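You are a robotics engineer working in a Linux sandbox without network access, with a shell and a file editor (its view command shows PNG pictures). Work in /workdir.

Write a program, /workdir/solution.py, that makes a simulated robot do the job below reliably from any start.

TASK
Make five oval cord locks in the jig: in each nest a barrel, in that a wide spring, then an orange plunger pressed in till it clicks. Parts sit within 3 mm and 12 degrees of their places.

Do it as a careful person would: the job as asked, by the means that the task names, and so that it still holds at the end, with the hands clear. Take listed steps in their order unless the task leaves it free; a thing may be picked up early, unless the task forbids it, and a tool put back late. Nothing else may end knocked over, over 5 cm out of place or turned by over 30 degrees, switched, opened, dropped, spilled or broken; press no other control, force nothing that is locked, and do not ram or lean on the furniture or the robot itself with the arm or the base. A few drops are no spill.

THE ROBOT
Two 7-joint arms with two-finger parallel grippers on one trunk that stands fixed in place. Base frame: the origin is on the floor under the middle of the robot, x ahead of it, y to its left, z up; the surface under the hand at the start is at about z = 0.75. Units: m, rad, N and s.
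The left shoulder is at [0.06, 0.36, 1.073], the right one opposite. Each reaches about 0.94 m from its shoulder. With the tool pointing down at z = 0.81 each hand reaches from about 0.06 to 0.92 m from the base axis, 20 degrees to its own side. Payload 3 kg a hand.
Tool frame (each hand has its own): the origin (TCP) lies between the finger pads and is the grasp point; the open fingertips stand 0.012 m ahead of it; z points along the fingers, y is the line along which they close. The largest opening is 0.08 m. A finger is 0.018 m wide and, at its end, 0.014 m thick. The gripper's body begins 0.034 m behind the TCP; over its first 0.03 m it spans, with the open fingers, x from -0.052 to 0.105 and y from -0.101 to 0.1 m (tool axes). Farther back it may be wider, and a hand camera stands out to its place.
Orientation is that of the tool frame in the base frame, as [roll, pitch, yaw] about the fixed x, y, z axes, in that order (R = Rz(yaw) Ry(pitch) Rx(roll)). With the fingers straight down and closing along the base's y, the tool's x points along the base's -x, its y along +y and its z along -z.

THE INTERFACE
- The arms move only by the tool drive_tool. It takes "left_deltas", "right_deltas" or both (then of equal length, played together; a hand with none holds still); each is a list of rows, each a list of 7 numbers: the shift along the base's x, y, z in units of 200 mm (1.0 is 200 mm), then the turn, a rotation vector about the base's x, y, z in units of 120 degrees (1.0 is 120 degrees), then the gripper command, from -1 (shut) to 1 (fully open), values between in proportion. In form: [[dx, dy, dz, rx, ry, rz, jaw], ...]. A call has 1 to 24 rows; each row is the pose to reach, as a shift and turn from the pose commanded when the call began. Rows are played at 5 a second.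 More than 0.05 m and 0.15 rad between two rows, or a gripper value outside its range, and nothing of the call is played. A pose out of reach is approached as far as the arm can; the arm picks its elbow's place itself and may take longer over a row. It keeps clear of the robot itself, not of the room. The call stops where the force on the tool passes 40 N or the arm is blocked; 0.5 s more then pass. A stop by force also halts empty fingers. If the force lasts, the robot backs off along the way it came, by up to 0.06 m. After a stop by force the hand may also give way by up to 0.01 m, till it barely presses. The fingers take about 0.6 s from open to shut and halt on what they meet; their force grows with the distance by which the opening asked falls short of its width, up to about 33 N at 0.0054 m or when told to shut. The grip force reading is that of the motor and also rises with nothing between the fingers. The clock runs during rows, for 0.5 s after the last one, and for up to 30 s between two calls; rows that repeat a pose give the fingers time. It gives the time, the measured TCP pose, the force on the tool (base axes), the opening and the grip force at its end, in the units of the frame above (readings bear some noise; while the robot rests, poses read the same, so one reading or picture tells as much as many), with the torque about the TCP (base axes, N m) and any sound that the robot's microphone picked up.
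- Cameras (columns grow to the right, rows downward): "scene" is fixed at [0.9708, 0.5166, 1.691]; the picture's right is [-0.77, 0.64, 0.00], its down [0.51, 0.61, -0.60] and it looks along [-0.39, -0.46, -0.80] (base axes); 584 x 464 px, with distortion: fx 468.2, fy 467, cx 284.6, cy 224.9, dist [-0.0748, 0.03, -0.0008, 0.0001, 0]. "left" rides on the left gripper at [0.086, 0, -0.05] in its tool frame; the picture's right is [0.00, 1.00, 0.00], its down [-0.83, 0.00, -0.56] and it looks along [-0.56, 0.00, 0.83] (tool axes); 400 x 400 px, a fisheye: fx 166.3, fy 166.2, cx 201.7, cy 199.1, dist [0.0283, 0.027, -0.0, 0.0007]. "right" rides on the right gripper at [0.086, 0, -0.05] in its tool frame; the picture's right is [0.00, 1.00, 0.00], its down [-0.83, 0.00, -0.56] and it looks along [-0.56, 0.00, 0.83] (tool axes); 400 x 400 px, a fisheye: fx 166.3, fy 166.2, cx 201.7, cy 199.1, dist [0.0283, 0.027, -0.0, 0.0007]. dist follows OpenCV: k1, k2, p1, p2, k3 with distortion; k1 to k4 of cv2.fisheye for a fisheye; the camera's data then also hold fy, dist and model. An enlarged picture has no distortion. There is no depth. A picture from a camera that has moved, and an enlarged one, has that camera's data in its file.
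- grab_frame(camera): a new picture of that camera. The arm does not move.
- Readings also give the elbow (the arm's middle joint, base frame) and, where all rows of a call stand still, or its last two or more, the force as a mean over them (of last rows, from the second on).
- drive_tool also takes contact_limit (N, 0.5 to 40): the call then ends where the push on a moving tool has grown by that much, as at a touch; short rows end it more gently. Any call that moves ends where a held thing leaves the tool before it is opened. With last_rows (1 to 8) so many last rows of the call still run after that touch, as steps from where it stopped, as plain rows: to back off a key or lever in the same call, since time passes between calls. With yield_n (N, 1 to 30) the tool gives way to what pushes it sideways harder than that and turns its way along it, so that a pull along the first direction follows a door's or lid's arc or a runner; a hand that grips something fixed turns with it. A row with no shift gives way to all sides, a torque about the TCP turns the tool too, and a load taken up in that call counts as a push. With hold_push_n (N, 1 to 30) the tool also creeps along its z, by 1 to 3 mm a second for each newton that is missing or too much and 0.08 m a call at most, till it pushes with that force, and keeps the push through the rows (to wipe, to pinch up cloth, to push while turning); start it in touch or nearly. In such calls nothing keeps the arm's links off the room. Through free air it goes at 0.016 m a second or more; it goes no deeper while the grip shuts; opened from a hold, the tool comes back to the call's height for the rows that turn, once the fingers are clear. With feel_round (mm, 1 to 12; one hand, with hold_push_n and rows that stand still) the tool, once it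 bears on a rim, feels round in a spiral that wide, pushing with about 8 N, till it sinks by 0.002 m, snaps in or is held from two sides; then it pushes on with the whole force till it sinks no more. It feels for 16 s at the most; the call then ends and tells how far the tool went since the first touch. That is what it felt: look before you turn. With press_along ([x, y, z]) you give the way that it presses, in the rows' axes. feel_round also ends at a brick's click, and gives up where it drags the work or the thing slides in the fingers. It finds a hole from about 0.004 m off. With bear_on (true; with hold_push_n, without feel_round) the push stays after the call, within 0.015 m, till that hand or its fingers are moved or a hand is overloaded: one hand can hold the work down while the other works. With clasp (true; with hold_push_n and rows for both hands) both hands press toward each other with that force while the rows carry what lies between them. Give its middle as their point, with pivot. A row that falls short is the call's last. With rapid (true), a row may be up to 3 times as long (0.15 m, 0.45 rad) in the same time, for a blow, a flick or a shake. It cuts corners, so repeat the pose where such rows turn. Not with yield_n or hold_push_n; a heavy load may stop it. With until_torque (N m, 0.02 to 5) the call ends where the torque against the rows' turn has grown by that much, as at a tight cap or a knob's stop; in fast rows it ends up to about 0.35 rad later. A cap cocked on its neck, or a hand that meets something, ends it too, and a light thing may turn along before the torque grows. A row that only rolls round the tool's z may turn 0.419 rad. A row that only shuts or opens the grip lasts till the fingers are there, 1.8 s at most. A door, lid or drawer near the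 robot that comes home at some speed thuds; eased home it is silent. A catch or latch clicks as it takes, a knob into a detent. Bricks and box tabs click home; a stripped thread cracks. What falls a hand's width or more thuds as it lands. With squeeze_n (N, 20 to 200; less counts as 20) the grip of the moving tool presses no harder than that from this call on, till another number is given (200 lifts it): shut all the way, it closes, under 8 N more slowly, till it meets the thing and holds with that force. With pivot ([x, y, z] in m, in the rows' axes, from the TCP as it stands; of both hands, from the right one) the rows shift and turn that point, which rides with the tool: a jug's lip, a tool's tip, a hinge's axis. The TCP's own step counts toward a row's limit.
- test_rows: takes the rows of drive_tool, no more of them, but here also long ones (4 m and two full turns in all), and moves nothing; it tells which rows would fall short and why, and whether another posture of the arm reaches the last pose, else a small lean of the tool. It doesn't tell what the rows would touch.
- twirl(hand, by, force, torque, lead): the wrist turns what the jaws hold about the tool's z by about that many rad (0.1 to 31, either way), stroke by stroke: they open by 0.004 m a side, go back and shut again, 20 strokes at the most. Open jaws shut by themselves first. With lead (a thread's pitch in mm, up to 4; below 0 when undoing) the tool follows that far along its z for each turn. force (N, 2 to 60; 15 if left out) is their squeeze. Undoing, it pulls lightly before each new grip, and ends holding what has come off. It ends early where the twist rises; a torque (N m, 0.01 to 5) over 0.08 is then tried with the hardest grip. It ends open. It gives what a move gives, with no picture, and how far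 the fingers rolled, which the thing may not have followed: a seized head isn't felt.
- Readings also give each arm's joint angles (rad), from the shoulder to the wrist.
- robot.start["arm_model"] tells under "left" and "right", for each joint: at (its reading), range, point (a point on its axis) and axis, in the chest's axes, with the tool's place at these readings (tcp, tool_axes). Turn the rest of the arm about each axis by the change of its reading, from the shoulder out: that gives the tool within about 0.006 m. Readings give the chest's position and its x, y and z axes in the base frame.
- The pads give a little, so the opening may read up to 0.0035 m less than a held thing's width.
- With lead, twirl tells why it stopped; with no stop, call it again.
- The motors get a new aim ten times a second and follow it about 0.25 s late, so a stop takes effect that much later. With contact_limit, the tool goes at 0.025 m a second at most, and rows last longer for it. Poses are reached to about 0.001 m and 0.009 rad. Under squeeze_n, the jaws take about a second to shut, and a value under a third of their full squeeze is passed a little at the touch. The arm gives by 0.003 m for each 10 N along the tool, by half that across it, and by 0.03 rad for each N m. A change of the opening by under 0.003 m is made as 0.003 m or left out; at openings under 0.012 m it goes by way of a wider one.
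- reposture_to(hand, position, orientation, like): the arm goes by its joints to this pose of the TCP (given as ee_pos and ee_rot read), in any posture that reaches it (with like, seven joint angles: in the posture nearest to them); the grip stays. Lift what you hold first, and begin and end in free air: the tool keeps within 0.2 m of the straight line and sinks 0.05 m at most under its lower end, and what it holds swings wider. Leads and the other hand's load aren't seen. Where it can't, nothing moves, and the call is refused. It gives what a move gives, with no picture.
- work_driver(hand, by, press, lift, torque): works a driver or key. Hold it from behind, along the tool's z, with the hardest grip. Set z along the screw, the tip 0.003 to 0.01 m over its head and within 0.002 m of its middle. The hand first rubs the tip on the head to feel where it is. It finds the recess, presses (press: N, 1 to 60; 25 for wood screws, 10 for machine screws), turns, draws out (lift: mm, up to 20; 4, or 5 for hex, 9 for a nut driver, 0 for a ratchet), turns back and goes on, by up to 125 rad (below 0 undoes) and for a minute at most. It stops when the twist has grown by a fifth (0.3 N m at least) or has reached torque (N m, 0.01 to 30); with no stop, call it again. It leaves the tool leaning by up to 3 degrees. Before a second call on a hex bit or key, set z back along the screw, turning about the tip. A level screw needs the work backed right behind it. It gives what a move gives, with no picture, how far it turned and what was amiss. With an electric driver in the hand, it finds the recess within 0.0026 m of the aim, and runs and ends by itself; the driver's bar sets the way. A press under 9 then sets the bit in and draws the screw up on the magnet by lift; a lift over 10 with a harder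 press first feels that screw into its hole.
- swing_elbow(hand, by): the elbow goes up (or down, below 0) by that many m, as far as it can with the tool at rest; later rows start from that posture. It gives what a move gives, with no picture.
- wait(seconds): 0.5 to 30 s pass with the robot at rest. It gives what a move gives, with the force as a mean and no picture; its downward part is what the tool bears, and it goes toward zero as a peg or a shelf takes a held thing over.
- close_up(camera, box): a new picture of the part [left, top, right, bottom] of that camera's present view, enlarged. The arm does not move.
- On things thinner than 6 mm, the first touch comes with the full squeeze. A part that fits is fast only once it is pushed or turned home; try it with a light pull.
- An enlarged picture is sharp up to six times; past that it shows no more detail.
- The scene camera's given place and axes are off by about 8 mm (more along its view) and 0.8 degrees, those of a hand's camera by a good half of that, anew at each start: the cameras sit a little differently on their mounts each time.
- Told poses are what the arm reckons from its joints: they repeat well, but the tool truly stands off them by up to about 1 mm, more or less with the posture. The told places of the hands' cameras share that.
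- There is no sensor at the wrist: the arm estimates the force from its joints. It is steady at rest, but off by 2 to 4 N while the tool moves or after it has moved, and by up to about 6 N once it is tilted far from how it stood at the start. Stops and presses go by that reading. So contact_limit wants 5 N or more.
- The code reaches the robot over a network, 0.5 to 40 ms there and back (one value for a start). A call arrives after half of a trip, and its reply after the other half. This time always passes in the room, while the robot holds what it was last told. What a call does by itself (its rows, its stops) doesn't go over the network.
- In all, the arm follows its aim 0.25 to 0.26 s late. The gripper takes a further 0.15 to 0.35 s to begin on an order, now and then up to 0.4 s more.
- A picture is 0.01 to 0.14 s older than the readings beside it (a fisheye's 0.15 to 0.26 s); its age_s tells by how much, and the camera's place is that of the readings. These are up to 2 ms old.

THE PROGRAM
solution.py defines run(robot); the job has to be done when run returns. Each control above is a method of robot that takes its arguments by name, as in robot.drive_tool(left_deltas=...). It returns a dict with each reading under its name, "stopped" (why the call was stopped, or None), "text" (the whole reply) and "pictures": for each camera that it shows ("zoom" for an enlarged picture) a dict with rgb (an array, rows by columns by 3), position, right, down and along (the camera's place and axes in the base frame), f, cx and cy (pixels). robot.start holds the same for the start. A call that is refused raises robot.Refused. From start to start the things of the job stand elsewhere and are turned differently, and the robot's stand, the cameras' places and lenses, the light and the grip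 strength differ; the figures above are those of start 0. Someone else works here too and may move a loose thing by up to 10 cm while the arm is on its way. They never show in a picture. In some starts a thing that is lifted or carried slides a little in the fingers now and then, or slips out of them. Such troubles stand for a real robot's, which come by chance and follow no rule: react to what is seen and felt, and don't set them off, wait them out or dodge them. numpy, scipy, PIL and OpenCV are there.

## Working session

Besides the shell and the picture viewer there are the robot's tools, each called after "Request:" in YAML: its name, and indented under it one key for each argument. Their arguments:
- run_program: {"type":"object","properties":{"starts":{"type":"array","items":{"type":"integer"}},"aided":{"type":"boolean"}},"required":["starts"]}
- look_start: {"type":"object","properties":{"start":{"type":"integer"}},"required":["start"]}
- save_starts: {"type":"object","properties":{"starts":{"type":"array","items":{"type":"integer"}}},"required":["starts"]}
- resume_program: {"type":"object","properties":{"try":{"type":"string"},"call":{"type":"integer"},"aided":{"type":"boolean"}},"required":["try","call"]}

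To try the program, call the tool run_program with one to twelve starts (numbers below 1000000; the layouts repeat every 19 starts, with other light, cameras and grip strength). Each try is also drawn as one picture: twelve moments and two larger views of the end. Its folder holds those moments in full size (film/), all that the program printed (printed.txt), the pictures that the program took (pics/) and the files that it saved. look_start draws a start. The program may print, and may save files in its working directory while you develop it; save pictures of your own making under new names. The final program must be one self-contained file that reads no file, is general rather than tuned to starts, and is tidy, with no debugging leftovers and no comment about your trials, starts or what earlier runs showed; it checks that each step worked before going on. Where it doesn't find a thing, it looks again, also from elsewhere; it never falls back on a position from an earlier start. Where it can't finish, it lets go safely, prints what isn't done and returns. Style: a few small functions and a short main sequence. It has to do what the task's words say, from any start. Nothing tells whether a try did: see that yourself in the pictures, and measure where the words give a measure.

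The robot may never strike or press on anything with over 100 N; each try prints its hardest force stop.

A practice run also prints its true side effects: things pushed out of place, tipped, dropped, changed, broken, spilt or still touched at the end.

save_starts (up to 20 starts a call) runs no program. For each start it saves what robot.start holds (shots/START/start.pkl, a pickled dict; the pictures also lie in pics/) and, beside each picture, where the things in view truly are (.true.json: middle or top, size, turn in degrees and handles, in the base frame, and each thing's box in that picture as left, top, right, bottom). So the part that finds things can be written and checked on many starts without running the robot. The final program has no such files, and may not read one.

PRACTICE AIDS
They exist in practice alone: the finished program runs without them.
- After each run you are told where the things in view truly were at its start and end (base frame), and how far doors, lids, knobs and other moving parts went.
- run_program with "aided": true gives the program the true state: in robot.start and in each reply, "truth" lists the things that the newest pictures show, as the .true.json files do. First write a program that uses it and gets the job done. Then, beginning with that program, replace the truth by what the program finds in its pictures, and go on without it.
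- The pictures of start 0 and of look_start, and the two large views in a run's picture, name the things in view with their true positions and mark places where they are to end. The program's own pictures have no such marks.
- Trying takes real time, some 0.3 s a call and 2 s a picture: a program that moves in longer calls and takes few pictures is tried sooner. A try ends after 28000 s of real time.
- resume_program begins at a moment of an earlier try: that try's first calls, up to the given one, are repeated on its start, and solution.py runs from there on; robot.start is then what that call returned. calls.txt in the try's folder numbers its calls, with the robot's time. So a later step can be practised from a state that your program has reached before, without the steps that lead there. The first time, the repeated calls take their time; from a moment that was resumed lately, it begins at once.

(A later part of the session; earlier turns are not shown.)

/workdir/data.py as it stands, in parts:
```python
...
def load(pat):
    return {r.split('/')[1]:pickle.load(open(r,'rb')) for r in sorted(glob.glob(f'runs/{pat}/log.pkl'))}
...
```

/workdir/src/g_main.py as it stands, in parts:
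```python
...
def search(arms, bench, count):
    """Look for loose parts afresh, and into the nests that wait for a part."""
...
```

```bash
cd /workdir && sed -n 420,830p solution.py
```

```text
    scale = view.scale(view.hit(np.array(view.blue.shape) / 2, spots[0]))
    field = np.dstack([view.directions, norm(view.directions, axis=2)])
    field = cv2.GaussianBlur(field * (field[..., 2:] > 0.5), (0, 0), 5 * scale)
    busy = cv2.dilate(field[..., 2] - norm(field[..., :2], axis=2), np.ones((int(24 * scale),) * 2))
    return spots[view.shows(view.project(spots)) & (view.sample(busy, spots + 8 * UP) > 0.06)]


def distinct(parts):
    """Of sightings that overlap, keep the best."""
    kept = []
    for part in sorted(parts, key=lambda p: -p.score):
        if all(norm((part.place - p.place)[:2]) > 0.8 * (part.shape.r.max() + p.shape.r.max()) for p in kept):
            kept.append(part)
    return kept


# ---------------------------------------------------------------- the workplace

TABLE = 750.0
JIG_HEIGHT = 30.7


def box(x0, x1, y0, y1, z=0):
    return np.array([(x0, y0, z), (x1, y0, z), (x1, y1, z), (x0, y1, z)], float)


# The fixed things of the workplace, as their tops in the frame of the jig's top.
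FIXTURES = {"board": box(-175, 55, -320, 320, -22),
            "jig": JIG_CORNERS,
            "dish rim": ring(86, 86, (-50, 225, -13.5))[:, :3],
            "dish floor": ring(76, 76, (-50, 225, -19.8))[:, :3],
            "fringe of the heap": box(94, 400, 60, 400, -22),
            "heap": box(110, 400, 60, 400, -14),
            "bowl": ring(110, 110, (150, 465, 25))[:, :3],
            "stock box": [(x, y, 110) for x, y in [(69, -288), (55, -281), (50, -267), (67, 67),
                                                   (74, 81), (88, 86), (420, 69), (400, -305)]],
            "leaflet": [(-160, -445, 235), (330, -325, 235), (330, -900, 235), (-160, -900, 235)],
            "cupboard": box(-335, 400, -900, -615, 900)}
SEARCH_AREA = box(-220, 200, -395, 425)
SET_DOWN_AREA = box(-150, -70, -240, 120)


class Bench:
    """Where the jig stands, which parts lie about or are fitted, and how high everything is."""
    ORIGIN = np.array([0, -1000])

    def __init__(self):
        self.jig, self.loose, self.nests = None, [], {y: [] for y in NESTS}
        self.clicked, self.setbacks = set(), []
        self.floor = np.full((2000, 1400), TABLE, np.float32)

    @property
    def fitted(self):
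        return sum(self.nests.values(), [])

    def lay_out(self, jig):
        self.jig, self.floor[:] = jig, jig[2, 3] - JIG_HEIGHT
        for top in FIXTURES.values():
            self.paint(self.floor, apply(jig, top))

    def paint(self, heights, points):
        hull = cv2.convexHull(np.rint(points[:, :2] - self.ORIGIN).astype(np.int32))
        cv2.fillConvexPoly(heights, hull, points[:, 2].max())

    def heights(self, margin, without=None):
        """A map of the tops of all things, each grown sideways by a margin."""
        tops = np.zeros_like(self.floor)
        for part in [part for part in self.loose if part.score > SURE] + self.fitted:
            if part is not without and part.points[:, 2].max() > self.under(tops, part.place):
                self.paint(tops, part.points)
        disc = cv2.getStructuringElement(cv2.MORPH_ELLIPSE, (2 * margin + 1,) * 2)
        return cv2.dilate(np.maximum(tops, self.floor), disc)

    def under(self, heights, points):
        x, y = np.moveaxis((points[..., :2] - self.ORIGIN + 0.5).astype(int), -1, 0)
        return heights[y.clip(0, len(heights) - 1), x.clip(0, heights.shape[1] - 1)]

    def gaps(self, heights, tools, hand):
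        """For each tool pose, how far the hand's points stay above the heights."""
        points = hand @ tools[:, :3, :3].transpose(0, 2, 1) + tools[:, None, :3, 3]
        return (points[..., 2] - self.under(heights, points)).min(1)

    def settle(self, part, view):
        """Bring a part that seems to lie a little within the floor up onto it, along the line of sight."""
        sunk = self.under(self.floor, part.points).min() - part.points[:, 2].min()
        if 1 < sunk < 7:
            ray = view.eye - part.place
            part.at = shifted(part.at, ray * sunk / ray[2])
        return part

    def spots(self, area, step):
        """Points on the floor, in a grid over an area of the jig's frame."""
        (x0, y0, _), (x1, y1, _) = area.min(0), area.max(0) + 1
        points = apply(self.jig, list(product(np.arange(x0, x1, step), np.arange(y0, y1, step), [0])))
        return np.c_[points[:, :2], self.under(self.floor, points)]

    def nest_at(self, point, within=14):
        return next((y for y in NESTS if norm((apply(self.jig, (0, y, 0)) - point)[:2]) < within), None)

    def waiting_for(self, shape):
        return [nest for nest, parts in self.nests.items() if len(parts) == LAYERS.index(shape)]

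    def setbacks_at(self, part):
        """The poses at which an attempt near a part has failed."""
        return np.reshape([at for at in self.setbacks if norm(at[:3, 3] - part.place) < 20], (-1, 4, 4))

    def in_sight(self, view, part, margin):
        return self.nest_at(part.place) is None and view.shows(view.project(part.points), margin).all()

    def note(self, view):
        """Add the loose parts that a picture shows to those that are known."""
        spots = self.spots(SEARCH_AREA, 30)
        around = np.array(list(product(range(-15, 16, 5), range(-15, 16, 5), [10])))
        found = [rough_fit(shape, view, spot, 17)
                 for spot in busy_spots(view, spots[spots[:, 2] < self.jig[2, 3] + 1])
                 for shape in LAYERS if colour_share(shape, view, spot + around) > 0.05]
        self.loose = distinct(self.loose + [p for p in found if p.score > SEEN and self.in_sight(view, p, 2)])


# ---------------------------------------------------------------- the arms


class Mishap(Exception):
    """A step did not go as it should."""


def tool_pose(place, yaw=0.0, lean=0.0):
    """Fingers down; a lean above 0 tips them forward and lowers the hand's camera."""
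    return pose(place, yaw, 180 - lean)


def slab(profile, y0, y1, step):
    """Points on a line of (x, z) corners that is drawn out along y."""
    corners = np.array(profile, float)
    line = np.vstack([np.linspace(a, b, int(norm(a - b) / step) + 2) for a, b in pairwise(corners)])
    return np.array([(x, y, z) for x, z in line for y in np.linspace(y0, y1, (y1 - y0) // step + 2)])


# The hand's underside in tool axes; for a finger, y is counted from the face of the opened pad.
FINGER = np.vstack([slab([(-9, -6), (-9, 12), (9, 12), (9, -6)], -4, 14, 5),
                    slab([(-10, -14), (-9, -8), (9, -8), (10, -14)], 8, 18, 11),
                    slab([(-11, -37), (-10, -18), (10, -18), (11, -37)], 12, 26, 9)])
HAND = np.vstack([slab([(-30, -90), (-19, -36), (19, -36), (30, -90)], -101, 101, 15),
                  slab([(-55, -90), (-55, -46), (-29, -46)], -45, 45, 9),
                  slab([(30, -80), (75, -66), (97, -52), (112, -73), (80, -110)], -22, 22, 12),
                  slab([(-55, -270), (-55, -90), (55, -90), (55, -270)], -55, 55, 25)])
PLAY = 7  # how much wider than a part the fingers open


def fingers(opening):
    return np.vstack([(FINGER + [0, opening / 2, 0]) * [1, side, 1] for side in (1, -1)])


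class Arm:
    def __init__(self, robot, side, bench):
        self.robot, self.side, self.bench, self.reading = robot, side, bench, robot.start
        self.other, self.raised, self.opening = None, None, 80
        model, self.lens = robot.start["arm_model"][side], robot.start["pictures"][side]
        self.shoulder = 1000 * (np.array(robot.start["chest position"]) + model["point"][0])
        self.wrist_middle = np.degrees(np.mean(model["range"][6]))
        camera = pose(1000 * np.array(self.lens["position"]))
        axes = np.transpose([self.lens[axis] for axis in ("right", "down", "along")])
        camera[:3, :3] = Rotation.from_matrix(axes).as_matrix()
        self.mount = inv(self.tool) @ camera

    @property
    def tool(self):
        at = pose(1000 * np.array(self.reading[self.side + "_ee_pos"]))
        at[:3, :3] = Rotation.from_euler("xyz", self.reading[self.side + "_ee_rot"]).as_matrix()
        return at

    @property
    def width(self):
        return 1000 * self.reading[self.side + "_grip_width"]

    @property
    def roll(self):
        """How far the upper arm is rolled from elbow up, in rad."""
        return abs(self.reading[self.side + "_joint angles"][2])

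    @property
    def holding(self):
        return self.opening == 0 and self.width > 5

    @property
    def home(self):
        """Where the hand waits: as far to its own side as the furniture allows."""
        tools = np.array([tool_pose((400, k * self.shoulder[1], TABLE + 380)) for k in (1.07, 0.93, 0.8)])
        return tools[np.argmax(self.bench.gaps(self.bench.floor, tools, HAND * [1, 1.3, 1]) > 0)]

    @property
    def parked(self):
        return close(self.tool, self.home, 10, 10)

    def yaw(self, tools):
        """The easiest yaw at the tools' places, and how far they are twisted from it."""
        easiest = bearing((tools[..., :3, 3] - self.shoulder).T) - self.wrist_middle
        return easiest, (bearing(tools[..., :3, 1].T) + 90 - easiest) % 360 - 180

    def strain(self, tools):
        """How awkward tool poses are; infinite where they are clearly out of reach."""
        along = tools[..., :3, 2]
        wrist = tools[..., :3, 3] - 207 * along - self.shoulder
        stretch = np.hypot(norm(np.cross(wrist, along), axis=-1) - 88, (wrist * along).sum(-1))
        twist = abs(self.yaw(tools)[1])
        tip = 1 + along[..., 2]
        cost = 4 * tip + (tip / 0.53) ** 6 + (stretch / 700) ** 20 + (twist / 150) ** 4
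        return np.where((stretch < 708) & (twist < 170), cost, np.inf)

    def rows(self, tools):
        steps = (difference(tool, self.tool) for tool in tools)
        return {self.side + "_deltas": [np.r_[shift / 200, turn / 120, self.opening / 40 - 1].tolist()
                                        for shift, turn in steps]}

    def play(self, tools, **options):
        """Move through tool poses; tell why the arm stopped, if it did."""
        for first in range(0, len(tools) - 1, 23):
            some = tools[first:first + 24]
            self.reading = self.robot.drive_tool(**self.rows(some), **options)
            if any(sound in str(self.reading.get("heard")) for sound in ("snap", "click")):
                self.bench.clicked.add(self.bench.nest_at(self.tool[:3, 3], 23))
            if self.reading["stopped"] or not close(self.tool, some[-1], 12, 5):
                return self.reading["stopped"] or "out of reach"
        return None

    def grip(self, opening):
        self.opening = opening
        self.play([self.tool] * 5)

    def route(self, start, goal):
        """Tool poses that lead up, across and down to a goal, clear of everything."""
        twist = sum(self.yaw(goal)) - sum(self.yaw(start))
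        shift, tip = difference(turned(goal, -twist * UP), start)
        count = int(max(norm(shift) / (12 if self.holding else 40), np.hypot(twist, norm(tip)) / 7)) + 2
        way = np.array([turned(turned(shifted(start, s * shift), s * tip), s * twist * UP)
                        for s in np.linspace(0, 1, count)])
        hand = np.vstack([HAND, fingers(self.width), fingers(self.opening) + 18 * UP * self.holding])
        heights = np.maximum(self.bench.heights(6), TABLE + 38)
        safe = (way[:, 2, 3] - self.bench.gaps(heights, way, hand)).max() + 8
        way[:, 2, 3] = way[:, 2, 3].clip(safe)
        return [*straight(start, way[0], 25), *way, *straight(way[-1], goal, 25)]

    def can_visit(self, goals):
        """Whether the arm reaches the goals in turn, with some twist and bend of the wrist to spare."""
        self.get_ready()
        tools = []
        for start, goal in pairwise([self.tool, *goals]):
            way = self.route(start, goal)
            spare = 3 * np.sign(self.yaw(goal)[1]) * UP + 5 * unit(np.cross(goal[:3, 3] - self.shoulder, UP))
            tools += [way[int(k)] for k in np.linspace(1, len(way) - 1, 24 // len(goals) - 1)]
            tools.append(turned(goal, spare))
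        return "every row is in reach" in self.robot.test_rows(**self.rows(tools))["text"]

    def follow(self, tools):
        stopped = self.play([*tools, *[tools[-1]] * 3])
        if stopped == "out of reach" and not self.holding:
            self.untangle()
        if stopped or not close(self.tool, tools[-1], 4, 3):
            raise Mishap(f"the {self.side} hand did not arrive ({stopped or 'it fell short'})")

    def untangle(self):
        """Back off into free air, and there take the arm's first posture again."""
        free = np.array([490, 0.55 * self.shoulder[1], TABLE + 350])
        self.lift(50)
        self.raise_elbow()
        if self.play(self.route(self.tool, tool_pose(free))):
            self.play(straight(self.tool, shifted(self.tool, free - self.tool[:3, 3]), 25))
        with suppress(self.robot.Refused):
            self.reading = self.robot.reposture_to(
                hand=self.side, position=(free / 1000).tolist(), orientation=[np.pi, 0, np.pi],
                like=list(self.robot.start[self.side + "_joint angles"]))

    def raise_elbow(self):
        """Bring an elbow that has strayed to the side back up, away from the furniture."""
        if self.roll > 0.4 and not self.holding and self.reading is not self.raised:
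            with suppress(self.robot.Refused):
                self.reading = self.raised = self.robot.swing_elbow(hand=self.side, by=0.3)

    def get_ready(self):
        """Have the other arm make room, and straighten out an upper arm that has rolled over."""
        self.other.park()
        self.raise_elbow()
        if self.roll > 1.5 and not self.holding:
            self.untangle()

    def travel(self, goal):
        """Go to a goal; where the hand has to go down close beside something, it feels its way."""
        self.get_ready()
        narrow = max(0, 5 - self.bench.gaps(self.bench.heights(15), goal[None], HAND)[0])
        self.follow(self.route(self.tool, shifted(goal, narrow * UP)))
        if narrow and self.lower(goal, 5, 8) > 3:
            raise Mishap(f"the {self.side} hand met something")

    def park(self):
        if not self.parked:
            self.raise_elbow()
            self.follow(self.route(self.tool, self.home))

    def lift(self, height):
        self.play(straight(self.tool, shifted(self.tool, height * UP), 10))

    def lower(self, goal, step, force=6):
        """Go down to a goal unless something is in the way; tell how much is left."""
        self.play(straight(self.tool, goal, step), contact_limit=force)
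        return self.tool[2, 3] - goal[2, 3]

    def rest(self, goal):
        """Lower what the hand holds till it rests; an early touch counts only if it is felt twice."""
        if self.lower(goal, 1.5) > 4:
            self.lower(goal, 1.5)

    def look(self, point, radius):
        """An enlarged picture of the surroundings of a point."""
        camera = self.tool @ self.mount
        seen, lens = apply(inv(camera), point), self.lens
        angle = np.arccos(unit(seen)[2])
        middle = unit(seen[:2]) * lens["f"] * angle * np.polyval([*lens["dist"][::-1], 1], angle ** 2)
        half = int(np.clip(lens["f"] * np.arctan(radius / norm(seen)), 34, 150))
        u, v = np.clip(middle + [lens["cx"], lens["cy"]], half, len(lens["rgb"]) - half).astype(int).tolist()
        reply = self.robot.close_up(camera=self.side, box=[u - half, v - half, u + half, v + half])
        zoom = reply["pictures"]["zoom"]
        return View(zoom["rgb"], camera, zoom["f"], (zoom["cx"], zoom["cy"]))

    def watch(self, point, radius, offset):
        """Look at a point with the hand at an offset from it, or as near to that as it can be."""
        tool = tool_pose(point + offset)
        while self.strain(tool) > 0.9:
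            tool = shifted(tool, 10 * unit((self.shoulder - tool[:3, 3]) * [1, 1, 0]))
        gap = self.bench.gaps(self.bench.heights(10), tool[None], np.vstack([HAND, fingers(80)]))[0]
        self.opening = 80
        self.travel(shifted(tool, max(0, 12 - gap) * UP))
        return self.look(point, radius)

    def calibrate(self):
        """Learn how the camera really sits from how it sees the open fingers against the board."""
        for y in (0, 80, -80, 160):
            self.travel(tool_pose(apply(self.bench.jig, (-150, y + self.shoulder[1] / 5, 55))))
            tool, camera = self.tool, self.tool @ self.mount
            views = [self.look(apply(tool, (0, side * 48, -2)), 26) for side in (1, -1)]
            along = camera[:3, 2]
            guesses = [shifted(tool, depth * along) for depth in np.arange(-21, 22, 1.5)]
            guesses = [at for view in views for at in slide(FINGERS, view, guesses, 16, 17, 0.5, along)]
            seen, score = best_fit(FINGERS, views, guesses, (9, 9, 9, 1, 1, 1))
            if score > 0.55:
                self.mount = inv(refine(FINGERS, views, seen, LOOSE, reach=0.4)) @ camera
                return
        raise Mishap(f"the {self.side} camera does not show the fingers")


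def straight(start, goal, step):
    shift, turn = difference(goal, start)
    count = int(max(norm(shift) / step, norm(turn) / 7)) + 1
    return [turned(shifted(start, s * shift), s * turn) for s in np.arange(count + 1) / count]


def nearest_arm(arms, point):
    """The arm on that side; near the middle, the one that is at work."""
    return min(arms, key=lambda arm: norm(point - arm.shoulder) + 40 * arm.parked)


# ---------------------------------------------------------------- choosing a grip

PAD_OFFSETS = np.array(list(product(range(-10, 11), [0], np.arange(22, -1, -1.0))))


def waists(part):
    """Lines of points for the pads to cover: how deep a point counts, the least total, and a cost."""
    shape, tilt = part.shape, tilt_of(part.at)
    low, high, good = {BARREL: (-6, 15, 40), SPRING: (-7, 8, 14),
                       PLUNGER: (-12, -3, 24) if tilt > 160 else (6, 13, 19.5)}[shape]
    firm, whole = (apply(part.at, np.outer(np.arange(*ends), UP)) for ends in ((low, high), shape.z[[0, -1]]))
    return [(firm, 3, good, 0), (firm, 3, 0.65 * good, 1), (whole, 8, 30, 4.5), (whole, 8, 6, 8)]


def grips(part):
    """For each direction of the hand, a cost and the tool poses whose pads hold the part, best first."""
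    yaws, points = bearing(part.at[:3, 2 if part.lying else 0]) + np.arange(0, 360, 15), part.points
    for (waist, depth, least, cost), yaw, lean in product(waists(part), yaws, range(-60, 61, 5)):
        tool = tool_pose(waist.mean(0), yaw, lean)
        across = apply(inv(tool), points)[:, 1]
        tool[:3, 3] += tool[:3, 1] * (across.min() + across.max()) / 2
        x, _, z = (apply(inv(tool), waist) + PAD_OFFSETS[:, None] - 3 * UP).T
        hold = (9 - np.maximum(abs(x), abs(z))).clip(0, depth).sum(0) - 0.1 * abs(PAD_OFFSETS[:, 0])
        order = np.argsort(-hold.round(3), kind="stable")
        tools = np.repeat(tool[None], (hold >= least).sum(), 0)
        tools[:, :3, 3] -= PAD_OFFSETS[order[:len(tools)]] @ tool[:3, :3].T
        _, widthwise, endwise = abs(tool[:3, 1] @ part.at[:3, :3])
        askew = np.sqrt(1.001 - widthwise ** 2) if part.shape is not SPRING else endwise
        yield cost + 4 * askew + 6 * endwise * np.sqrt(1.001 - endwise ** 2), tools


@dataclass
class Move:
    arm: Arm
    tool: np.ndarray
    opening: float
    goal: np.ndarray


def likeness(these, those):
    """For each pair of poses, 1 if they are turned alike, falling to 0 at about 30 degrees."""
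    return (np.einsum("aij,bij->ab", these[:, :3, :3], those[:, :3, :3]) / 0.3 - 9).clip(0)


def move_costs(arm, part, tools, goals):
    """How awkward it is for an arm to bring the part to each goal with each of the tool poses."""
    end_on = (unit(tools[:, :3] @ arm.mount[:, 3] - part.place) @ part.at[:3, 2]) ** 8
    unsure = np.where(abs(tools[:, :3, 1] @ part.at[:3, 2]) > 0.2, np.inf, 4 * end_on)
    taking = arm.strain(tools) + 0.2 * arm.parked + 2 * likeness(arm.bench.setbacks_at(part), tools).sum(0)
    return [taking + arm.strain(goal @ inv(part.at) @ tools) + cost + (unsure if abs(goal[2, 2]) > 0.9 else 0)
            for goal, cost in goals]
```

```bash
cd /workdir && sed -n 830,1240p solution.py
```

```text
            for goal, cost in goals]


def plan(arms, part, goals, limit=np.inf, margin=6):
    """The easiest way, with a margin round the hand, to bring a part to a (pose, cost) goal; or None."""
    bench, (grip_costs, groups) = arms[0].bench, zip(*grips(part))
    near, far = bench.heights(round(margin / 3), part), bench.heights(margin, part)
    firsts = np.array([tools[0] for tools in groups])
    openings = np.ptp(part.points @ firsts[:, :3, 1].T, axis=0) + PLAY
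    carries = np.array([goal @ inv(part.at) for goal, _ in goals])
    costs = np.array([move_costs(arm, part, firsts, goals) for arm in arms]) + grip_costs

    def clear(tools, carry, group):
        tips = fingers(openings[group])
        for heights, points, share in ((near, tips[::13], 0.22), (far, HAND[::29], 0.67),  # a quick sift
                                       (near, tips, 0.22), (far, HAND, 0.67)):
            if len(tools):
                tools = tools[bench.gaps(heights, carry @ tools, points) > share * margin]
        return tools

    at_part = cache(lambda group: clear(groups[group], np.eye(4), group))
    at_both = cache(lambda carry, group: clear(at_part(group), carries[carry], group)[:1].copy())
    for _ in range(60):
        order = zip(*np.unravel_index(np.argsort(costs, axis=None)[:(costs < limit).sum()], costs.shape))
        choice = next((c for c in order if len(at_part(c[2])) and len(at_both(*c[1:]))), None)
        if choice is None:
            break
        arm, carry, group = choice
        tool, costs[choice] = at_both(carry, group)[0], np.inf
        if not arms[arm].can_visit([tool]):
            costs[arm] += likeness(tool[None], firsts)
        elif not arms[arm].can_visit([tool, carries[carry] @ tool]):
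            costs[arm] += 0.6 * likeness(inv(carries) @ carries[carry] @ tool, firsts)
        else:
            return Move(arms[arm], tool, openings[group], goals[carry][0])
    return None


def set_down_goals(bench, part):
    """Poses on free spots of the board from which a part is easy to take, with their costs."""
    shape, heights, spots = part.shape, bench.heights(6, part), bench.spots(SET_DOWN_AREA, 20)
    bare = np.uint8(heights < spots[:, 2].min() + 1)
    room = bench.under(cv2.distanceTransform(bare, cv2.DIST_L2, 3), spots)
    spots = spots[room > 16]
    costs = (25 / room[room > 16]) ** 2 + (spots[:, 1] / 150) ** 2
    goals = []
    for yaw in range(90, 271, 30):
        next_grips = np.array([tool_pose(spot + 24 * UP, yaw, -52) for spot in spots])
        lying = costs + 4.5 + abs(yaw - 180) / 30 + 3 * (bench.gaps(heights, next_grips, HAND) < 6)
        ways = [(90, part.spin), (90, part.spin / 3)] if part.lying else [(110, 0), (110, 180)]
        goals += [(k, (tilt, yaw, spin), lying[k] + 3 * np.sin(np.radians(spin)) ** 2)
                  for k in np.argsort(lying)[:12:2] for tilt, spin in ways]
    for tilt, yaw in product({BARREL: [0, 8], SPRING: [0, 10, 170], PLUNGER: []}[shape], range(0, 360, 30)):
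        standing = costs + abs(np.sin(np.radians(yaw))) + 4 * np.sin(np.radians(tilt))
        goals += [(k, (tilt, yaw), standing[k]) for k in np.argsort(standing)[:18:3]]
    return [(shifted(resting(shape, *way), spots[k] + 0.5 * UP), cost) for k, way, cost in goals]


# ---------------------------------------------------------------- the steps of the job

BARREL_SEAT = 4.8  # a seated barrel's middle above the jig's top
SEAT = {BARREL: 0, SPRING: -4.5, PLUNGER: 18}  # a fitted part's middle above the barrel's
RELEASE = {BARREL: 0.3, SPRING: 16, PLUNGER: 20}  # the same, where the fingers let go
DEPTH = {BARREL: 9.5, SPRING: 6, PLUNGER: 8.5}  # how deep the part is in its hole by then
SUNK = {BARREL: Sunk(BARREL, -BARREL_SEAT), PLUNGER: Sunk(PLUNGER, -3)}


def measure_jig(arm, jig, height, least):
    """The jig's pose from two pictures taken over a guess, or None if they agree less than that."""
    views = [arm.watch(jig[:3, 3], 133, (-height / 4.4, y, height)) for y in (-65, 65)]
    guesses = slide(JIG, views[0], [shifted(jig, z * UP) for z in range(-24, 25, 3)], 35, 4, 1)
    jig, score = best_fit(JIG, views, guesses, (90, 90, 9, 0.01, 0.01, 90), reach=4)
    return jig if score > least else None


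def find_jig(arms):
    for arm, (x, y) in product(arms, [(600, 0), (660, 150), (520, 200)]):
        arm.travel(tool_pose((x, y * np.sign(arm.shoulder[1]), TABLE + 300)))
        wide = arm.look(arm.tool[:3, 3] + [50, 0, -270], 330).from_above(200, 640)
        middle = wide.eye * [1, 1, 0] + [150, 0, TABLE + JIG_HEIGHT]
        guesses = slide(JIG, wide, [pose(middle, yaw) for yaw in range(-88, 90, 4)], 250, 3, 4)
        guess, score = best_fit(JIG, [wide], guesses, (90, 90, 0.1, 0.01, 0.01, 90), reach=8)
        if score > 0.2 and (jig := measure_jig(arm, guess, 270, SEEN)) is not None:
            return jig
    raise Mishap("the jig was not found")


def set_up(arms, bench):
    """Find the jig, calibrate each camera beside it, and measure it again with them."""
    bench.lay_out(find_jig(arms))
    seen = []
    for arm in arms:
        arm.calibrate()
        if (jig := measure_jig(arm, bench.jig, 170, 0.6)) is not None:
            seen.append(difference(jig, bench.jig))
    if not seen:
        raise Mishap("the jig was lost from sight")
    shift, turn = np.mean(seen, 0)
    bench.lay_out(turned(shifted(bench.jig, shift), turn))


def survey(arms, bench, count):
    """Look over the whole workplace for loose parts afresh, for each count from another side."""
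    offset = (-20 * (count % 3), (0, 25, 0, -25)[count % 4], 170 if count else 190)
    bench.loose = [part for part in bench.loose if bench.nest_at(part.place) is not None]
    for y, x in product(np.linspace(330, -290, 5), (-145, 25, 150) if count > 1 else (-145, 25)):
        point = apply(bench.jig, (x, y, -20))
        if bench.under(bench.floor, point) < bench.jig[2, 3] + 1:
            bench.note(nearest_arm(arms, point).watch(point, 110, offset))


def inspect(arms, part):
    """Look at a remembered part and its neighbours again; give it as it rests now, or None."""
    arm = nearest_arm(arms, part.place)
    bench, side = arm.bench, np.sign(arm.shoulder[1])
    wide = arm.watch(part.place, 75, (30, -40 * side, 150))
    bench.loose = [p for p in bench.loose if not bench.in_sight(wide, p, 25)]
    bench.note(wide)
    near = [p for p in bench.loose if p.shape is part.shape and norm(p.place - part.place) < 45]
    if near:
        part = min(near, key=lambda p: norm(p.place - part.place))
    bench.loose = [p for p in bench.loose if p is not part]
    narrow = arm.watch(part.place, 26, (10, 30 * side, 65))
    part = bench.settle(measure(part, [wide, narrow]), narrow)
    counted = any(p.shape is part.shape and norm(p.place - part.place) < 6 for p in bench.fitted)
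    if part.score < SEEN or counted:
        return None
    bench.loose.append(part)
    return part


def measure(part, views):
    """The exact pose, from two views, of a part that is roughly known from the first."""
    shape, (first, second) = part.shape, views
    other = rough_fit(shape, second, part.place * [1, 1, 0] + UP * part.points[:, 2].min(), 10)
    rays = np.transpose([part.place - first.eye, second.eye - other.place])
    crossing = first.eye + rays[:, 0] * np.linalg.lstsq(rays, second.eye - first.eye, rcond=None)[0][0]
    guesses = [other.at] + [shifted(p.at, crossing - p.place) for p in (other, part)]
    guesses = [refine(shape, views, at, LOOSE) for at in guesses]
    part = Part(shape, *close_fit(shape, views, guesses + [at @ pose(tilt=180) for at in guesses], LOOSE))
    if part.lying:  # it may be propped on an edge
        pivot = unit(np.cross(UP, part.at[:3, 2]))
        guesses = [turned(part.at, by * pivot) for by in (-24, -16, -8, 8, 16, 24)]
        propped = Part(shape, *close_fit(shape, views, guesses, LOOSE, spin=20))
        part = propped if propped.score > part.score + 0.03 else part
    if shape is SPRING and tilt_of(part.at) > 90:  # of the poses that look alike, take the plainest
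        part.at = part.at @ pose(tilt=180)
    if shape is SPRING or part.lying:
        part.at = pose(part.place, bearing(part.at[:3, 2]), tilt_of(part.at), part.spin)
    return part


def seat_of(bench, nest):
    """The pose of the barrel in a nest, as last seen or as it is to be."""
    return bench.nests[nest][0].at if bench.nests[nest] else bench.jig @ pose((0, nest, BARREL_SEAT))


def rim_of(bench, nest):
    """The middle of the opening that takes a nest's next part."""
    return apply(seat_of(bench, nest), UP * (BARREL.z[-1] if bench.nests[nest] else -BARREL_SEAT))


def nest_goals(bench, shape):
    """The poses in which a part may be let go in a waiting nest, with their costs."""
    ways = product(range(0, 360, 30), (0, 180)) if shape is SPRING else [(0, 0), (180, 0)]
    return [(seat_of(bench, nest) @ pose(RELEASE[shape] * UP, *way), 0.15 * rank)
            for way in ways for rank, nest in enumerate(bench.waiting_for(shape))]


def pick(move, part):
    """Take a part up; give its pose in the tool's frame."""
    arm = move.arm
    arm.opening = move.opening
    arm.travel(shifted(move.tool, 32 * UP))
    at, score = close_fit(part.shape, [arm.look(part.place, 22)], [part.at], (9, 9, 0.2, 1, 1, 9), spin=20)
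    if score < SEEN or norm(at[:3, 3] - part.place) > 3:
        raise Mishap(f"the {part.shape.name} has moved")
    if arm.lower(shifted(move.tool, at[:3, 3] - part.place), 3) > 1.5:
        raise Mishap(f"the fingers met something beside the {part.shape.name}")
    arm.grip(0)
    if not arm.holding or arm.width > move.opening - 3:
        raise Mishap(f"the fingers missed the {part.shape.name}")
    arm.bench.loose.remove(part)
    held = inv(arm.tool) @ at
    held[1, 3] = 0
    arm.lift(30)
    return held


def see_held(arm, shape, held):
    """Measure how a part sits in the fingers now."""
    if not arm.holding:
        raise Mishap(f"the {shape.name} slipped out of the fingers")
    tool = arm.tool
    at = tool @ held
    view = arm.look(at[:3, 3], 24)
    depths, slack = (0, -4, 4), LOOSE
    if shape is SPRING:
        shape, depths, slack = HELD_SPRING, [0], (9, 9, 0.1, 9, 9, 20)
    guesses = [turned(shifted(at, depth * view.camera[:3, 2]), turn * tool[:3, 1])
               for depth, turn in product(depths, (0, -10, 10))]
    at, score = close_fit(shape, [view], guesses, slack, 7, 20, view.camera)
    return inv(tool) @ at if score > SEEN else held


def fit_seat(bench, nest, view):
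    """Measure the empty nest, or the barrel in it."""
    shape, turn = (SUNK[BARREL], 0.3) if bench.nests[nest] else (NEST, 0.01)
    guesses = slide(shape, view, [seat_of(bench, nest)], 3.5, 1, 0.4, view.camera[:3, 2])
    at, score = best_fit(shape, [view], guesses, (0.2, 0.2, 0.2, 0.01, 0.01, turn))
    if score < SEEN:
        raise Mishap("the nest does not look as it should")
    return at


def insert(move, shape, held, nest):
    """Line the held part up over its nest and lower it in, feeling round if it meets the rim."""
    arm, bench = move.arm, move.arm.bench
    arm.travel(shifted(move.goal @ inv(held), (DEPTH[shape] + 25) * UP))
    seat = fit_seat(bench, nest, arm.look(apply(bench.jig, (0, nest, 0 if shape is BARREL else 13)), 24))
    goal = seat @ inv(seat_of(bench, nest)) @ move.goal
    held = see_held(arm, shape, held)
    for x, y in [(0, 0), (-1.6, 0), (1.6, 0), (0, 1.4), (0, -1.4), (-3, 0), (3, 0)]:
        above = shifted(goal, (x, y, DEPTH[shape] + 3.5))
        arm.follow(straight(arm.tool, above @ inv(held), 8))
        held = see_held(arm, shape, held)
        arm.follow(straight(arm.tool, above @ inv(held), 5))
        if arm.lower(shifted(goal, (x, y, 0)) @ inv(held), 1) < DEPTH[shape] - 3.5:
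            return
    raise Mishap(f"the {shape.name} does not go in")


def set_down(move, shape, held):
    arm = move.arm
    arm.travel(shifted(move.goal @ inv(held), 15 * UP))
    if abs(move.goal[2, 2]) > 0.9:
        held = see_held(arm, shape, held)
    arm.rest(move.goal @ inv(held))


def put_back(move):
    """Bring down what the hand still holds: where it was taken, or as near there as the arm gets."""
    arm = move.arm
    if arm.holding:
        arm.play(arm.route(arm.tool, shifted(move.tool, 15 * UP)))
        arm.rest(shifted(arm.tool, (move.tool[2, 3] - arm.tool[2, 3]) * UP))


def let_go(arm):
    if arm.opening == 0:
        arm.grip(max(arm.width + PLAY - 1, 14))
    arm.lift(30)


def see_fitted(arm, shape, nest):
    """The part as it sits in or on a nest, or None."""
    bench, seat = arm.bench, seat_of(arm.bench, nest)
    at, rim = shifted(seat, SEAT[shape] * UP), rim_of(bench, nest)
    if shape is SPRING:
        view = arm.watch(rim, 15, (0, 0, 170))
        mouth = apply(fit_seat(bench, nest, view), ring(6.7, 8.2, 13.5 * UP)[:, :3])
        part = Part(shape, *close_fit(shape, [view.through(mouth)], [at], (1, 1, 0.2, 1, 1, 20), 1.5))
        if part.score > 0.25:
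            return Part(shape, at)
    views = [arm.watch(rim + 9 * UP, 24, (-35, y, 55)) for y in (-25, 25)]
    if shape is not SPRING:
        part = Part(shape, *close_fit(SUNK[shape], views, [shifted(at, z * UP) for z in (0, 4, 8)], LOOSE))
    if part.score < SEEN:
        part = measure(rough_fit(shape, views[0], rim, 12), views)
    return part if part.score > SEEN else None


def press(arms, nest):
    """Press the plunger in a nest down with the shut fingers till it clicks."""
    bench = arms[0].bench
    head = apply(bench.nests[nest][-1].at, PLUNGER.z[-1] * UP)
    tools = np.array([tool_pose(head, yaw, lean) @ pose((-9 if lean else 0, 0, -12))
                      for yaw, lean in product((0, -20, 20), range(0, 41, 5))])
    tools = tools[bench.gaps(bench.heights(7), tools, HAND) > 8]
    arm, tool = min(product(arms, tools), key=lambda way: way[0].strain(way[1]) + 0.3 * way[0].parked)
    arm.opening = 0
    arm.travel(shifted(tool, 10 * UP))
    for force in (20, 30, 38):
        if nest not in bench.clicked:
            arm.follow(straight(arm.tool, shifted(tool, 3 * UP), 5))
            arm.lower(shifted(tool, -20 * UP), 1, force)
    arm.lift(30)
    if nest not in bench.clicked:
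        raise Mishap("a plunger did not click")


def carry(move, part, nest):
    """Take a part up and put it into a nest or on the board; if that fails, put it back."""
    try:
        held = pick(move, part)
        if nest is None:
            set_down(move, part.shape, held)
        else:
            insert(move, part.shape, held, nest)
    except Exception:
        move.arm.bench.setbacks.append(move.tool)
        put_back(move)
        raise
    finally:
        let_go(move.arm)


def fit(arms, part):
    """Bring a part into a nest, if need be by way of a place where it is easier to take."""
    bench, shape = arms[0].bench, part.shape
    for limit in (5.5, 7, np.inf):
        move = (plan(arms, part, nest_goals(bench, shape), limit)
                or plan(arms, part, set_down_goals(bench, part))
                or plan(arms, part, set_down_goals(bench, part), margin=2))
        if move is None:
            break
        nest = bench.nest_at(move.goal[:3, 3])
        carry(move, part, nest)
        if nest is None:
            part = inspect(arms, Part(shape, move.goal))
        elif confirm(move.arm, shape, nest):
            return
        if part is None or nest is not None:
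            raise Mishap(f"the {shape.name} does not sit where it was put")
    bench.setbacks.append(part.at)
    raise Mishap(f"no grip on the {shape.name} is free")


def choose(arms, bench, shape):
    """The next loose part of a shape, measured: first any on the jig, last those that gave trouble."""
    for _ in range(6):
        parts = sorted((p for p in bench.loose if p.shape is shape),
                       key=lambda p: 0.05 * len(bench.setbacks_at(p)) - p.score)
        if not parts:
            break
        part = min(parts[:len(bench.waiting_for(shape))],
                   key=lambda p: (len(bench.setbacks_at(p)), p.place[2] < bench.jig[2, 3], p.place[1]))
        if measured := inspect(arms, part):
            return measured
        if part.score > SURE:
            bench.setbacks.append(part.at)
            raise Mishap(f"the {shape.name} is not where it was seen")
    raise Mishap(f"no {shape.name} is in sight")


def confirm(arm, shape, nest):
    """Count a part as fitted if it is seen in its place, and as loose if it sits askew."""
    bench, part = arm.bench, see_fitted(arm, shape, nest)
    bench.loose = [p for p in bench.loose if bench.nest_at(p.place) != nest]
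    if part is None:
        return False
    shift, turn = difference(part.at, bench.jig @ pose((0, nest, BARREL_SEAT + SEAT[shape])))
    fitted = norm(shift[:2]) < 4 and abs(shift[2]) < 3 and norm(turn) < (6 if shape is BARREL else 10)
    (bench.nests[nest] if fitted else bench.loose).append(part)
    return fitted


def search(arms, bench, count):
    """Look for loose parts afresh, and into the nests that wait for a part."""
    survey(arms, bench, count)
    for shape in LAYERS:
        for nest in bench.waiting_for(shape):
            confirm(nearest_arm(arms, seat_of(bench, nest)[:3, 3]), shape, nest)
        if bench.waiting_for(shape):
            return


def next_step(arms, bench):
    """Press a plunger that waits for it, or else fit a part of the lowest layer that lacks one."""
    for nest, parts in bench.nests.items():
        if len(parts) == len(LAYERS) and nest not in bench.clicked:
            return press(arms, nest)
    return fit(arms, choose(arms, bench, next(filter(bench.waiting_for, LAYERS))))


def undone(bench):
    stages = [shape.name for shape in LAYERS] + ["click"]
    return [f"nest {number} lacks its {stages[len(parts)]}"
            for number, (nest, parts) in enumerate(bench.nests.items(), 1)
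            if len(parts) < len(LAYERS) or nest not in bench.clicked]


def assemble(arms, bench):
    """Work step by step; after a mishap, take stock again and go on."""
    failures = 0
    survey(arms, bench, 0)
    while undone(bench) and failures < 10:
        try:
            if failures:
                search(arms, bench, failures)
            next_step(arms, bench)
            failures = 0
        except (Mishap, arms[0].robot.Refused) as mishap:
            print(f"Looking again: {mishap}.")
            failures += 1


def run(robot):
    bench = Bench()
    arms = right, left = Arm(robot, "right", bench), Arm(robot, "left", bench)
    right.other, left.other = left, right
    try:
        set_up(arms, bench)
        assemble(arms, bench)
    except (Mishap, robot.Refused) as mishap:
        print(f"Stopped: {mishap}.")
    for arm in arms:
        with suppress(Mishap, robot.Refused):
            arm.park()
    print("Not done: " + ", ".join(undone(bench)) if undone(bench) else "All five cord locks are made.")
```

```bash
cd /workdir && cmp solution.py solution_v5.py && echo same; awk '$2>1020 && $2<1460' runs/029_start76/calls.txt | awk '{printf "%s:%s:%s ", $1,$2,substr($4,1,2)} END{print ""}' | fold -w 200; ls runs/029_start76/pics | sed -n '1,6p'; cat mz.py; cat build.sh; ls x*.py
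```

```text
same
467:1022.2:dr 468:1022.2:cl 469:1027.8:dr 470:1027.8:cl 471:1030.5:dr 472:1030.5:cl 473:1033.6:dr 474:1033.7:cl 475:1036.3:dr 476:1036.3:cl 477:1042.1:dr 478:1046.9:dr 479:1046.9:cl 480:1049.6:dr 481:
1049.6:cl 482:1052.6:dr 483:1052.7:cl 484:1055.3:dr 485:1055.3:cl 486:1060.2:dr 487:1065.1:dr 488:1065.1:cl 489:1070.5:dr 490:1070.5:cl 491:1071.9:te 492:1072.0:te 493:1076.6:dr 494:1077.5:dr 495:1077
.6:cl 496:1080.5:dr 497:1082.4:dr 498:1084.0:dr 499:1089.4:dr 500:1091.7:dr 501:1094.4:dr 502:1096.3:dr 503:1097.9:dr 504:1103.3:dr 505:1103.4:cl 506:1107.1:dr 507:1107.1:cl 508:1108.0:te 509:1108.1:t
e 510:1114.2:dr 511:1117.1:dr 512:1117.1:cl 513:1120.0:dr 514:1122.0:dr 515:1123.5:dr 516:1128.9:dr 517:1132.6:dr 518:1132.7:cl 519:1132.7:cl 520:1134.7:dr 521:1134.7:cl 522:1136.4:dr 523:1139.5:dr 52
4:1141.2:dr 525:1142.8:dr 526:1144.6:sw 527:1148.7:dr 528:1148.7:cl 529:1151.4:dr 530:1151.4:cl 531:1155.3:dr 532:1157.1:dr 533:1161.7:dr 534:1163.2:dr 535:1167.1:dr 536:1167.1:cl 537:1171.2:dr 538:11
71.2:cl 539:1172.7:te 540:1172.7:te 541:1178.2:dr 542:1178.2:cl 543:1181.1:dr 544:1183.0:dr 545:1184.6:dr 546:1190.0:dr 547:1191.9:dr 548:1194.8:dr 549:1196.8:dr 550:1198.3:dr 551:1202.0:dr 552:1202.0
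:cl 553:1205.7:dr 554:1205.7:cl 555:1206.7:te 556:1206.7:te 557:1213.0:dr 558:1216.0:dr 559:1216.0:cl 560:1218.9:dr 561:1220.9:dr 562:1222.4:dr 563:1227.8:dr 564:1231.1:dr 565:1231.1:cl 566:1231.2:cl 
567:1233.2:dr 568:1233.2:cl 569:1234.8:dr 570:1238.2:dr 571:1240.1:dr 572:1241.6:dr 573:1244.4:sw 574:1248.8:dr 575:1248.8:cl 576:1249.9:sw 577:1252.5:dr 578:1252.5:cl 579:1256.7:dr 580:1258.4:dr 581:
1262.9:dr 582:1264.4:dr 583:1268.9:dr 584:1268.9:cl 585:1272.8:dr 586:1272.8:cl 587:1273.8:te 588:1273.8:te 589:1279.5:dr 590:1279.5:cl 591:1282.4:dr 592:1284.3:dr 593:1285.9:dr 594:1291.3:dr 595:1294
.4:dr 596:1294.4:cl 597:1294.5:cl 598:1296.5:dr 599:1296.5:cl 600:1298.1:dr 601:1301.5:dr 602:1303.2:dr 603:1304.7:dr 604:1306.6:sw 605:1311.0:dr 606:1311.0:cl 607:1312.1:sw 608:1314.7:dr 609:1314.7:c
l 610:1320.2:dr 611:1326.4:dr 612:1331.8:dr 613:1333.3:dr 614:1334.7:dr 615:1336.5:dr 616:1340.9:dr 617:1342.4:dr 618:1347.2:dr 619:1352.2:dr 620:1352.2:cl 621:1356.6:dr 622:1357.5:dr 623:1357.5:cl 62
4:1359.1:te 625:1359.1:te 626:1359.2:te 627:1359.2:te 628:1363.6:dr 629:1366.4:dr 630:1366.4:cl 631:1369.3:dr 632:1371.2:dr 633:1372.9:dr 634:1378.5:dr 635:1380.2:dr 636:1381.7:dr 637:1384.1:sw 638:13
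89.3:dr 639:1393.3:dr 640:1393.3:cl 641:1398.9:dr 642:1398.9:cl 643:1406.6:dr 644:1406.6:cl 645:1412.1:dr 646:1412.1:cl 647:1420.4:dr 648:1420.4:cl 649:1426.7:dr 650:1426.8:cl 651:1438.2:dr 652:1443.2
:dr 653:1443.2:cl 654:1445.8:sw 655:1449.1:dr 656:1449.1:cl 657:1453.4:sw 658:1456.8:dr 659:1456.8:cl 
000_left.json
000_left.png
000_right.json
000_right.png
000_scene.json
000_scene.png
import sys,glob,cv2,numpy as np
fs=sorted(glob.glob(f'runs/{sys.argv[1]}/pics/*zoom*.png'))
idx=list(eval(sys.argv[2]));cols=int(sys.argv[3]) if len(sys.argv)>3 else 4;sz=int(sys.argv[4]) if len(sys.argv)>4 else 320
ims=[]
for i in idx:
    im=cv2.resize(cv2.imread(fs[i]),(sz,sz),interpolation=cv2.INTER_AREA);cv2.putText(im,str(i),(4,16),0,.55,(0,255,0),2);ims.append(im)
ims+=[0*ims[0]]*(-len(ims)%cols)
cv2.imwrite('pics/a.png',np.vstack([np.hstack(ims[k:k+cols]) for k in range(0,len(ims),cols)]));print(len(fs))
#!/bin/sh
cd /workdir; python - "$@" <<'PY'
import glob,sys
s='\n\n\n'.join(open(f).read().strip('\n') for f in sorted(glob.glob('src/*.py')))+'\n'
for extra in sys.argv[1:]: s+=open(extra).read()
compile(s,'solution.py','exec');open('solution.py','w').write(s);print(s.count('\n'),'lines')
PY
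x1.py
x2.py
x3.py
x4.py
x5.py
```

```bash
cd /workdir && python3 - <<'E'
import json,glob,numpy as np
fs=sorted(glob.glob('runs/029_start76/pics/*.json'))
print(len(fs)); d=json.load(open(fs[-1])); print({k:(v if not isinstance(v,list) or len(v)<6 else '..') for k,v in d.items()})
for f in fs[108:172]:
    d=json.load(open(f)); p=np.array(d['position']); a=np.array(d['along'])
    h=p+a*(0.765-p[2])/a[2]
    print(f[-18:], np.round(p*1000).astype(int), np.round(h*1000).astype(int)[:2], round(d['f']), d.get('time_s',''))
E
```

```text
316
{'position': [0.564, 0.1462, 0.9145], 'right': [0.0017, 1.0, -0.0004], 'down': [0.8275, -0.0012, 0.5615], 'along': [0.5615, -0.0013, -0.8275], 'f': 856.4, 'cx': 337.6, 'cy': -66.8, 'age_s': 0.177}
pics/375_zoom.json [ 598   76 1022] [771  77] 918 
pics/377_zoom.json [596 213 974] [739 213] 487 
pics/379_zoom.json [577 283 885] [659 283] 914 
pics/384_zoom.json [686 168 857] [660 237] 925 
pics/391_zoom.json [594  30 888] [695  29] 936 
pics/392_zoom.json [594  30 888] [695  29] 804 
pics/394_zoom.json [595  29 867] [677  30] 804 
pics/400_zoom.json [ 599   28 1020] [773  28] 915 
pics/402_zoom.json [529 300 961] [662 300] 490 
pics/404_zoom.json [506 365 887] [589 366] 915 
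pics/409_zoom.json [613 260 862] [590 321] 928 
pics/416_zoom.json [607 142 897] [690 120] 937 
pics/417_zoom.json [607 142 897] [690 120] 787 
pics/419_zoom.json [606 143 874] [676 123] 784 
pics/425_zoom.json [ 599  122 1020] [774 121] 915 
pics/429_zoom.json [ 442 -223  959] [ 573 -221] 465 
pics/432_zoom.json [ 422 -292  875] [ 497 -292] 915 
pics/437_zoom.json [ 561 -271  869] [ 525 -266] 924 
pics/447_zoom.json [478  50 967] [616  50] 464 
pics/449_zoom.json [458 -23 880] [537 -23] 915 
pics/455_zoom.json [548   8 904] [575   9] 879 
pics/461_zoom.json [581 -77 833] [815 -41] 910 
pics/462_zoom.json [581 -77 833] [815 -41] 788 
pics/464_zoom.json [580 -78 812] [745 -49] 788 
pics/470_zoom.json [563 -86 914] [665 -86] 875 
pics/473_zoom.json [564 -36 914] [665 -36] 868 
pics/480_zoom.json [ 488 -218  966] [ 624 -219] 466 
pics/483_zoom.json [ 470 -290 1029] [ 649 -290] 840 
pics/488_zoom.json [ 603 -332  857] [ 564 -284] 914 
pics/497_zoom.json [432 385 982] [579 385] 411 
pics/501_zoom.json [602 384 982] [749 384] 412 
pics/504_zoom.json [433 230 982] [580 230] 410 
pics/506_zoom.json [603 229 982] [750 229] 411 
pics/508_zoom.json [432  75 982] [579  75] 410 
pics/510_zoom.json [602  74 982] [750  74] 411 
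pics/513_zoom.json [433 -80 981] [580 -80] 397 
pics/516_zoom.json [603 -80 980] [749 -79] 398 
pics/518_zoom.json [ 433 -235  981] [ 579 -235] 398 
pics/520_zoom.json [ 603 -235  981] [ 749 -235] 398 
pics/522_zoom.json [564 -41 915] [666 -41] 874 
pics/524_zoom.json [564  10 914] [666  10] 868 
pics/526_zoom.json [565   5 913] [665   5] 871 
pics/528_zoom.json [564  54 914] [665  54] 866 
pics/531_zoom.json [563  51 915] [664  51] 853 
pics/533_zoom.json [564 101 916] [665 102] 854 
pics/535_zoom.json [564  97 915] [666  96] 854 
pics/537_zoom.json [564 147 914] [665 147] 856 
pics/541_zoom.json [ 597 -196  964] [ 732 -196] 466 
pics/543_zoom.json [ 578 -268 1042] [ 766 -267] 836 
pics/548_zoom.json [ 574 -257  865] [ 628 -242] 921 
pics/558_zoom.json [478  50 966] [616  50] 464 
pics/560_zoom.json [458 -18 881] [537 -18] 918 
pics/565_zoom.json [542  12 905] [582  11] 860 
pics/572_zoom.json [579   0 842] [774 -28] 941 
pics/573_zoom.json [579   0 842] [774 -28] 782 
pics/575_zoom.json [578  -2 821] [722 -21] 806 
pics/582_zoom.json [564 -40 914] [665 -40] 875 
pics/584_zoom.json [564  10 914] [665  10] 864 
pics/590_zoom.json [ 536 -176  966] [ 672 -176] 464 
pics/592_zoom.json [ 516 -246  882] [ 595 -246] 915 
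pics/596_zoom.json [ 575 -310  857] [ 587 -249] 917 
pics/607_zoom.json [478  50 967] [616  51] 463 
pics/609_zoom.json [458 -20 880] [536 -20] 915 
pics/614_zoom.json [558  10 901] [570  10] 891 
```

```bash
cd /workdir && python3 - <<'E'
import json,glob,re,numpy as np
fs=sorted(glob.glob('runs/029_start76/pics/*zoom.json'),key=lambda f:int(re.search(r'(\d+)_zoom',f).group(1)))
calls=[l.split() for l in open('runs/029_start76/calls.txt')]
cl=[c for c in calls if c[3]=='close_up']
print(len(fs),len(cl))
for i,(f,c) in enumerate(zip(fs,cl)):
    if 428<int(c[0])<462 or 583<int(c[0])<645:
        d=json.load(open(f)); p=np.array(d['position'])
        print(i,'call',c[0],c[1],f[-14:],np.round(p*1000).astype(int))
print(' '.join(f"{c[0]}:{c[1]}:{c[3][:2]}" for c in calls[432:452]))
E
```

```text
313 313
131 call 430 915.7 /480_zoom.json [ 488 -218  966]
132 call 433 921.8 /483_zoom.json [ 470 -290 1029]
133 call 438 930.8 /488_zoom.json [ 603 -332  857]
134 call 447 951.4 /497_zoom.json [432 385 982]
135 call 450 958.2 /501_zoom.json [602 384 982]
136 call 453 967.5 /504_zoom.json [433 230 982]
137 call 455 972.9 /506_zoom.json [603 229 982]
138 call 457 981.8 /508_zoom.json [432  75 982]
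139 call 459 988.0 /510_zoom.json [602  74 982]
174 call 584 1268.9 /640_zoom.json [ 463 -156  964]
175 call 586 1272.8 /642_zoom.json [ 442 -229  881]
176 call 590 1279.5 /646_zoom.json [ 517 -219  901]
177 call 596 1294.4 /652_zoom.json [581  61 825]
178 call 597 1294.5 /653_zoom.json [581  61 825]
179 call 599 1296.5 /655_zoom.json [581  56 805]
180 call 606 1311.0 /663_zoom.json [564  52 913]
181 call 609 1314.7 /666_zoom.json [564 102 914]
182 call 620 1352.2 /677_zoom.json [ 636 -153  966]
183 call 623 1357.5 /680_zoom.json [ 616 -223  907]
184 call 630 1366.4 /687_zoom.json [ 605 -163  799]
185 call 640 1393.3 /698_zoom.json [432 384 982]
186 call 642 1398.9 /700_zoom.json [602 385 982]
187 call 644 1406.6 /702_zoom.json [432 230 982]
433:921.8:cl 434:923.2:te 435:923.3:te 436:929.5:dr 437:930.8:dr 438:930.8:cl 439:933.8:dr 440:935.5:dr 441:937.0:dr 442:940.6:dr 443:942.3:dr 444:943.8:dr 445:948.0:dr 446:951.4:dr 447:951.4:cl 448:954.9:sw 449:958.2:dr 450:958.2:cl 451:964.0:sw 452:967.5:dr
```

```bash
cd /workdir && python3 - <<'E'
import glob,re,cv2,numpy as np
fs=sorted(glob.glob('runs/029_start76/pics/*zoom.png'),key=lambda f:int(re.search(r'(\d+)_zoom',f).group(1)))
ims=[]
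for i in [131,132,133,142,143,182,183,184]:
    im=cv2.resize(cv2.imread(fs[i]),(320,320),interpolation=cv2.INTER_AREA);cv2.putText(im,str(i),(4,16),0,.55,(0,255,0),2);ims.append(im)
cv2.imwrite('pics/a.png',np.vstack([np.hstack(ims[:4]),np.hstack(ims[4:])]))
E
cat > x6.py <<'E'


def run(robot):
    s = robot.start
    print({k: s.get(k) for k in ("time_s", "stopped", "heard", "right_ee_pos", "right_ee_rot", "right_grip_width", "right_grip_force", "right_contact_force")})
E
./build.sh x6.py
```

```text
1244 lines
```

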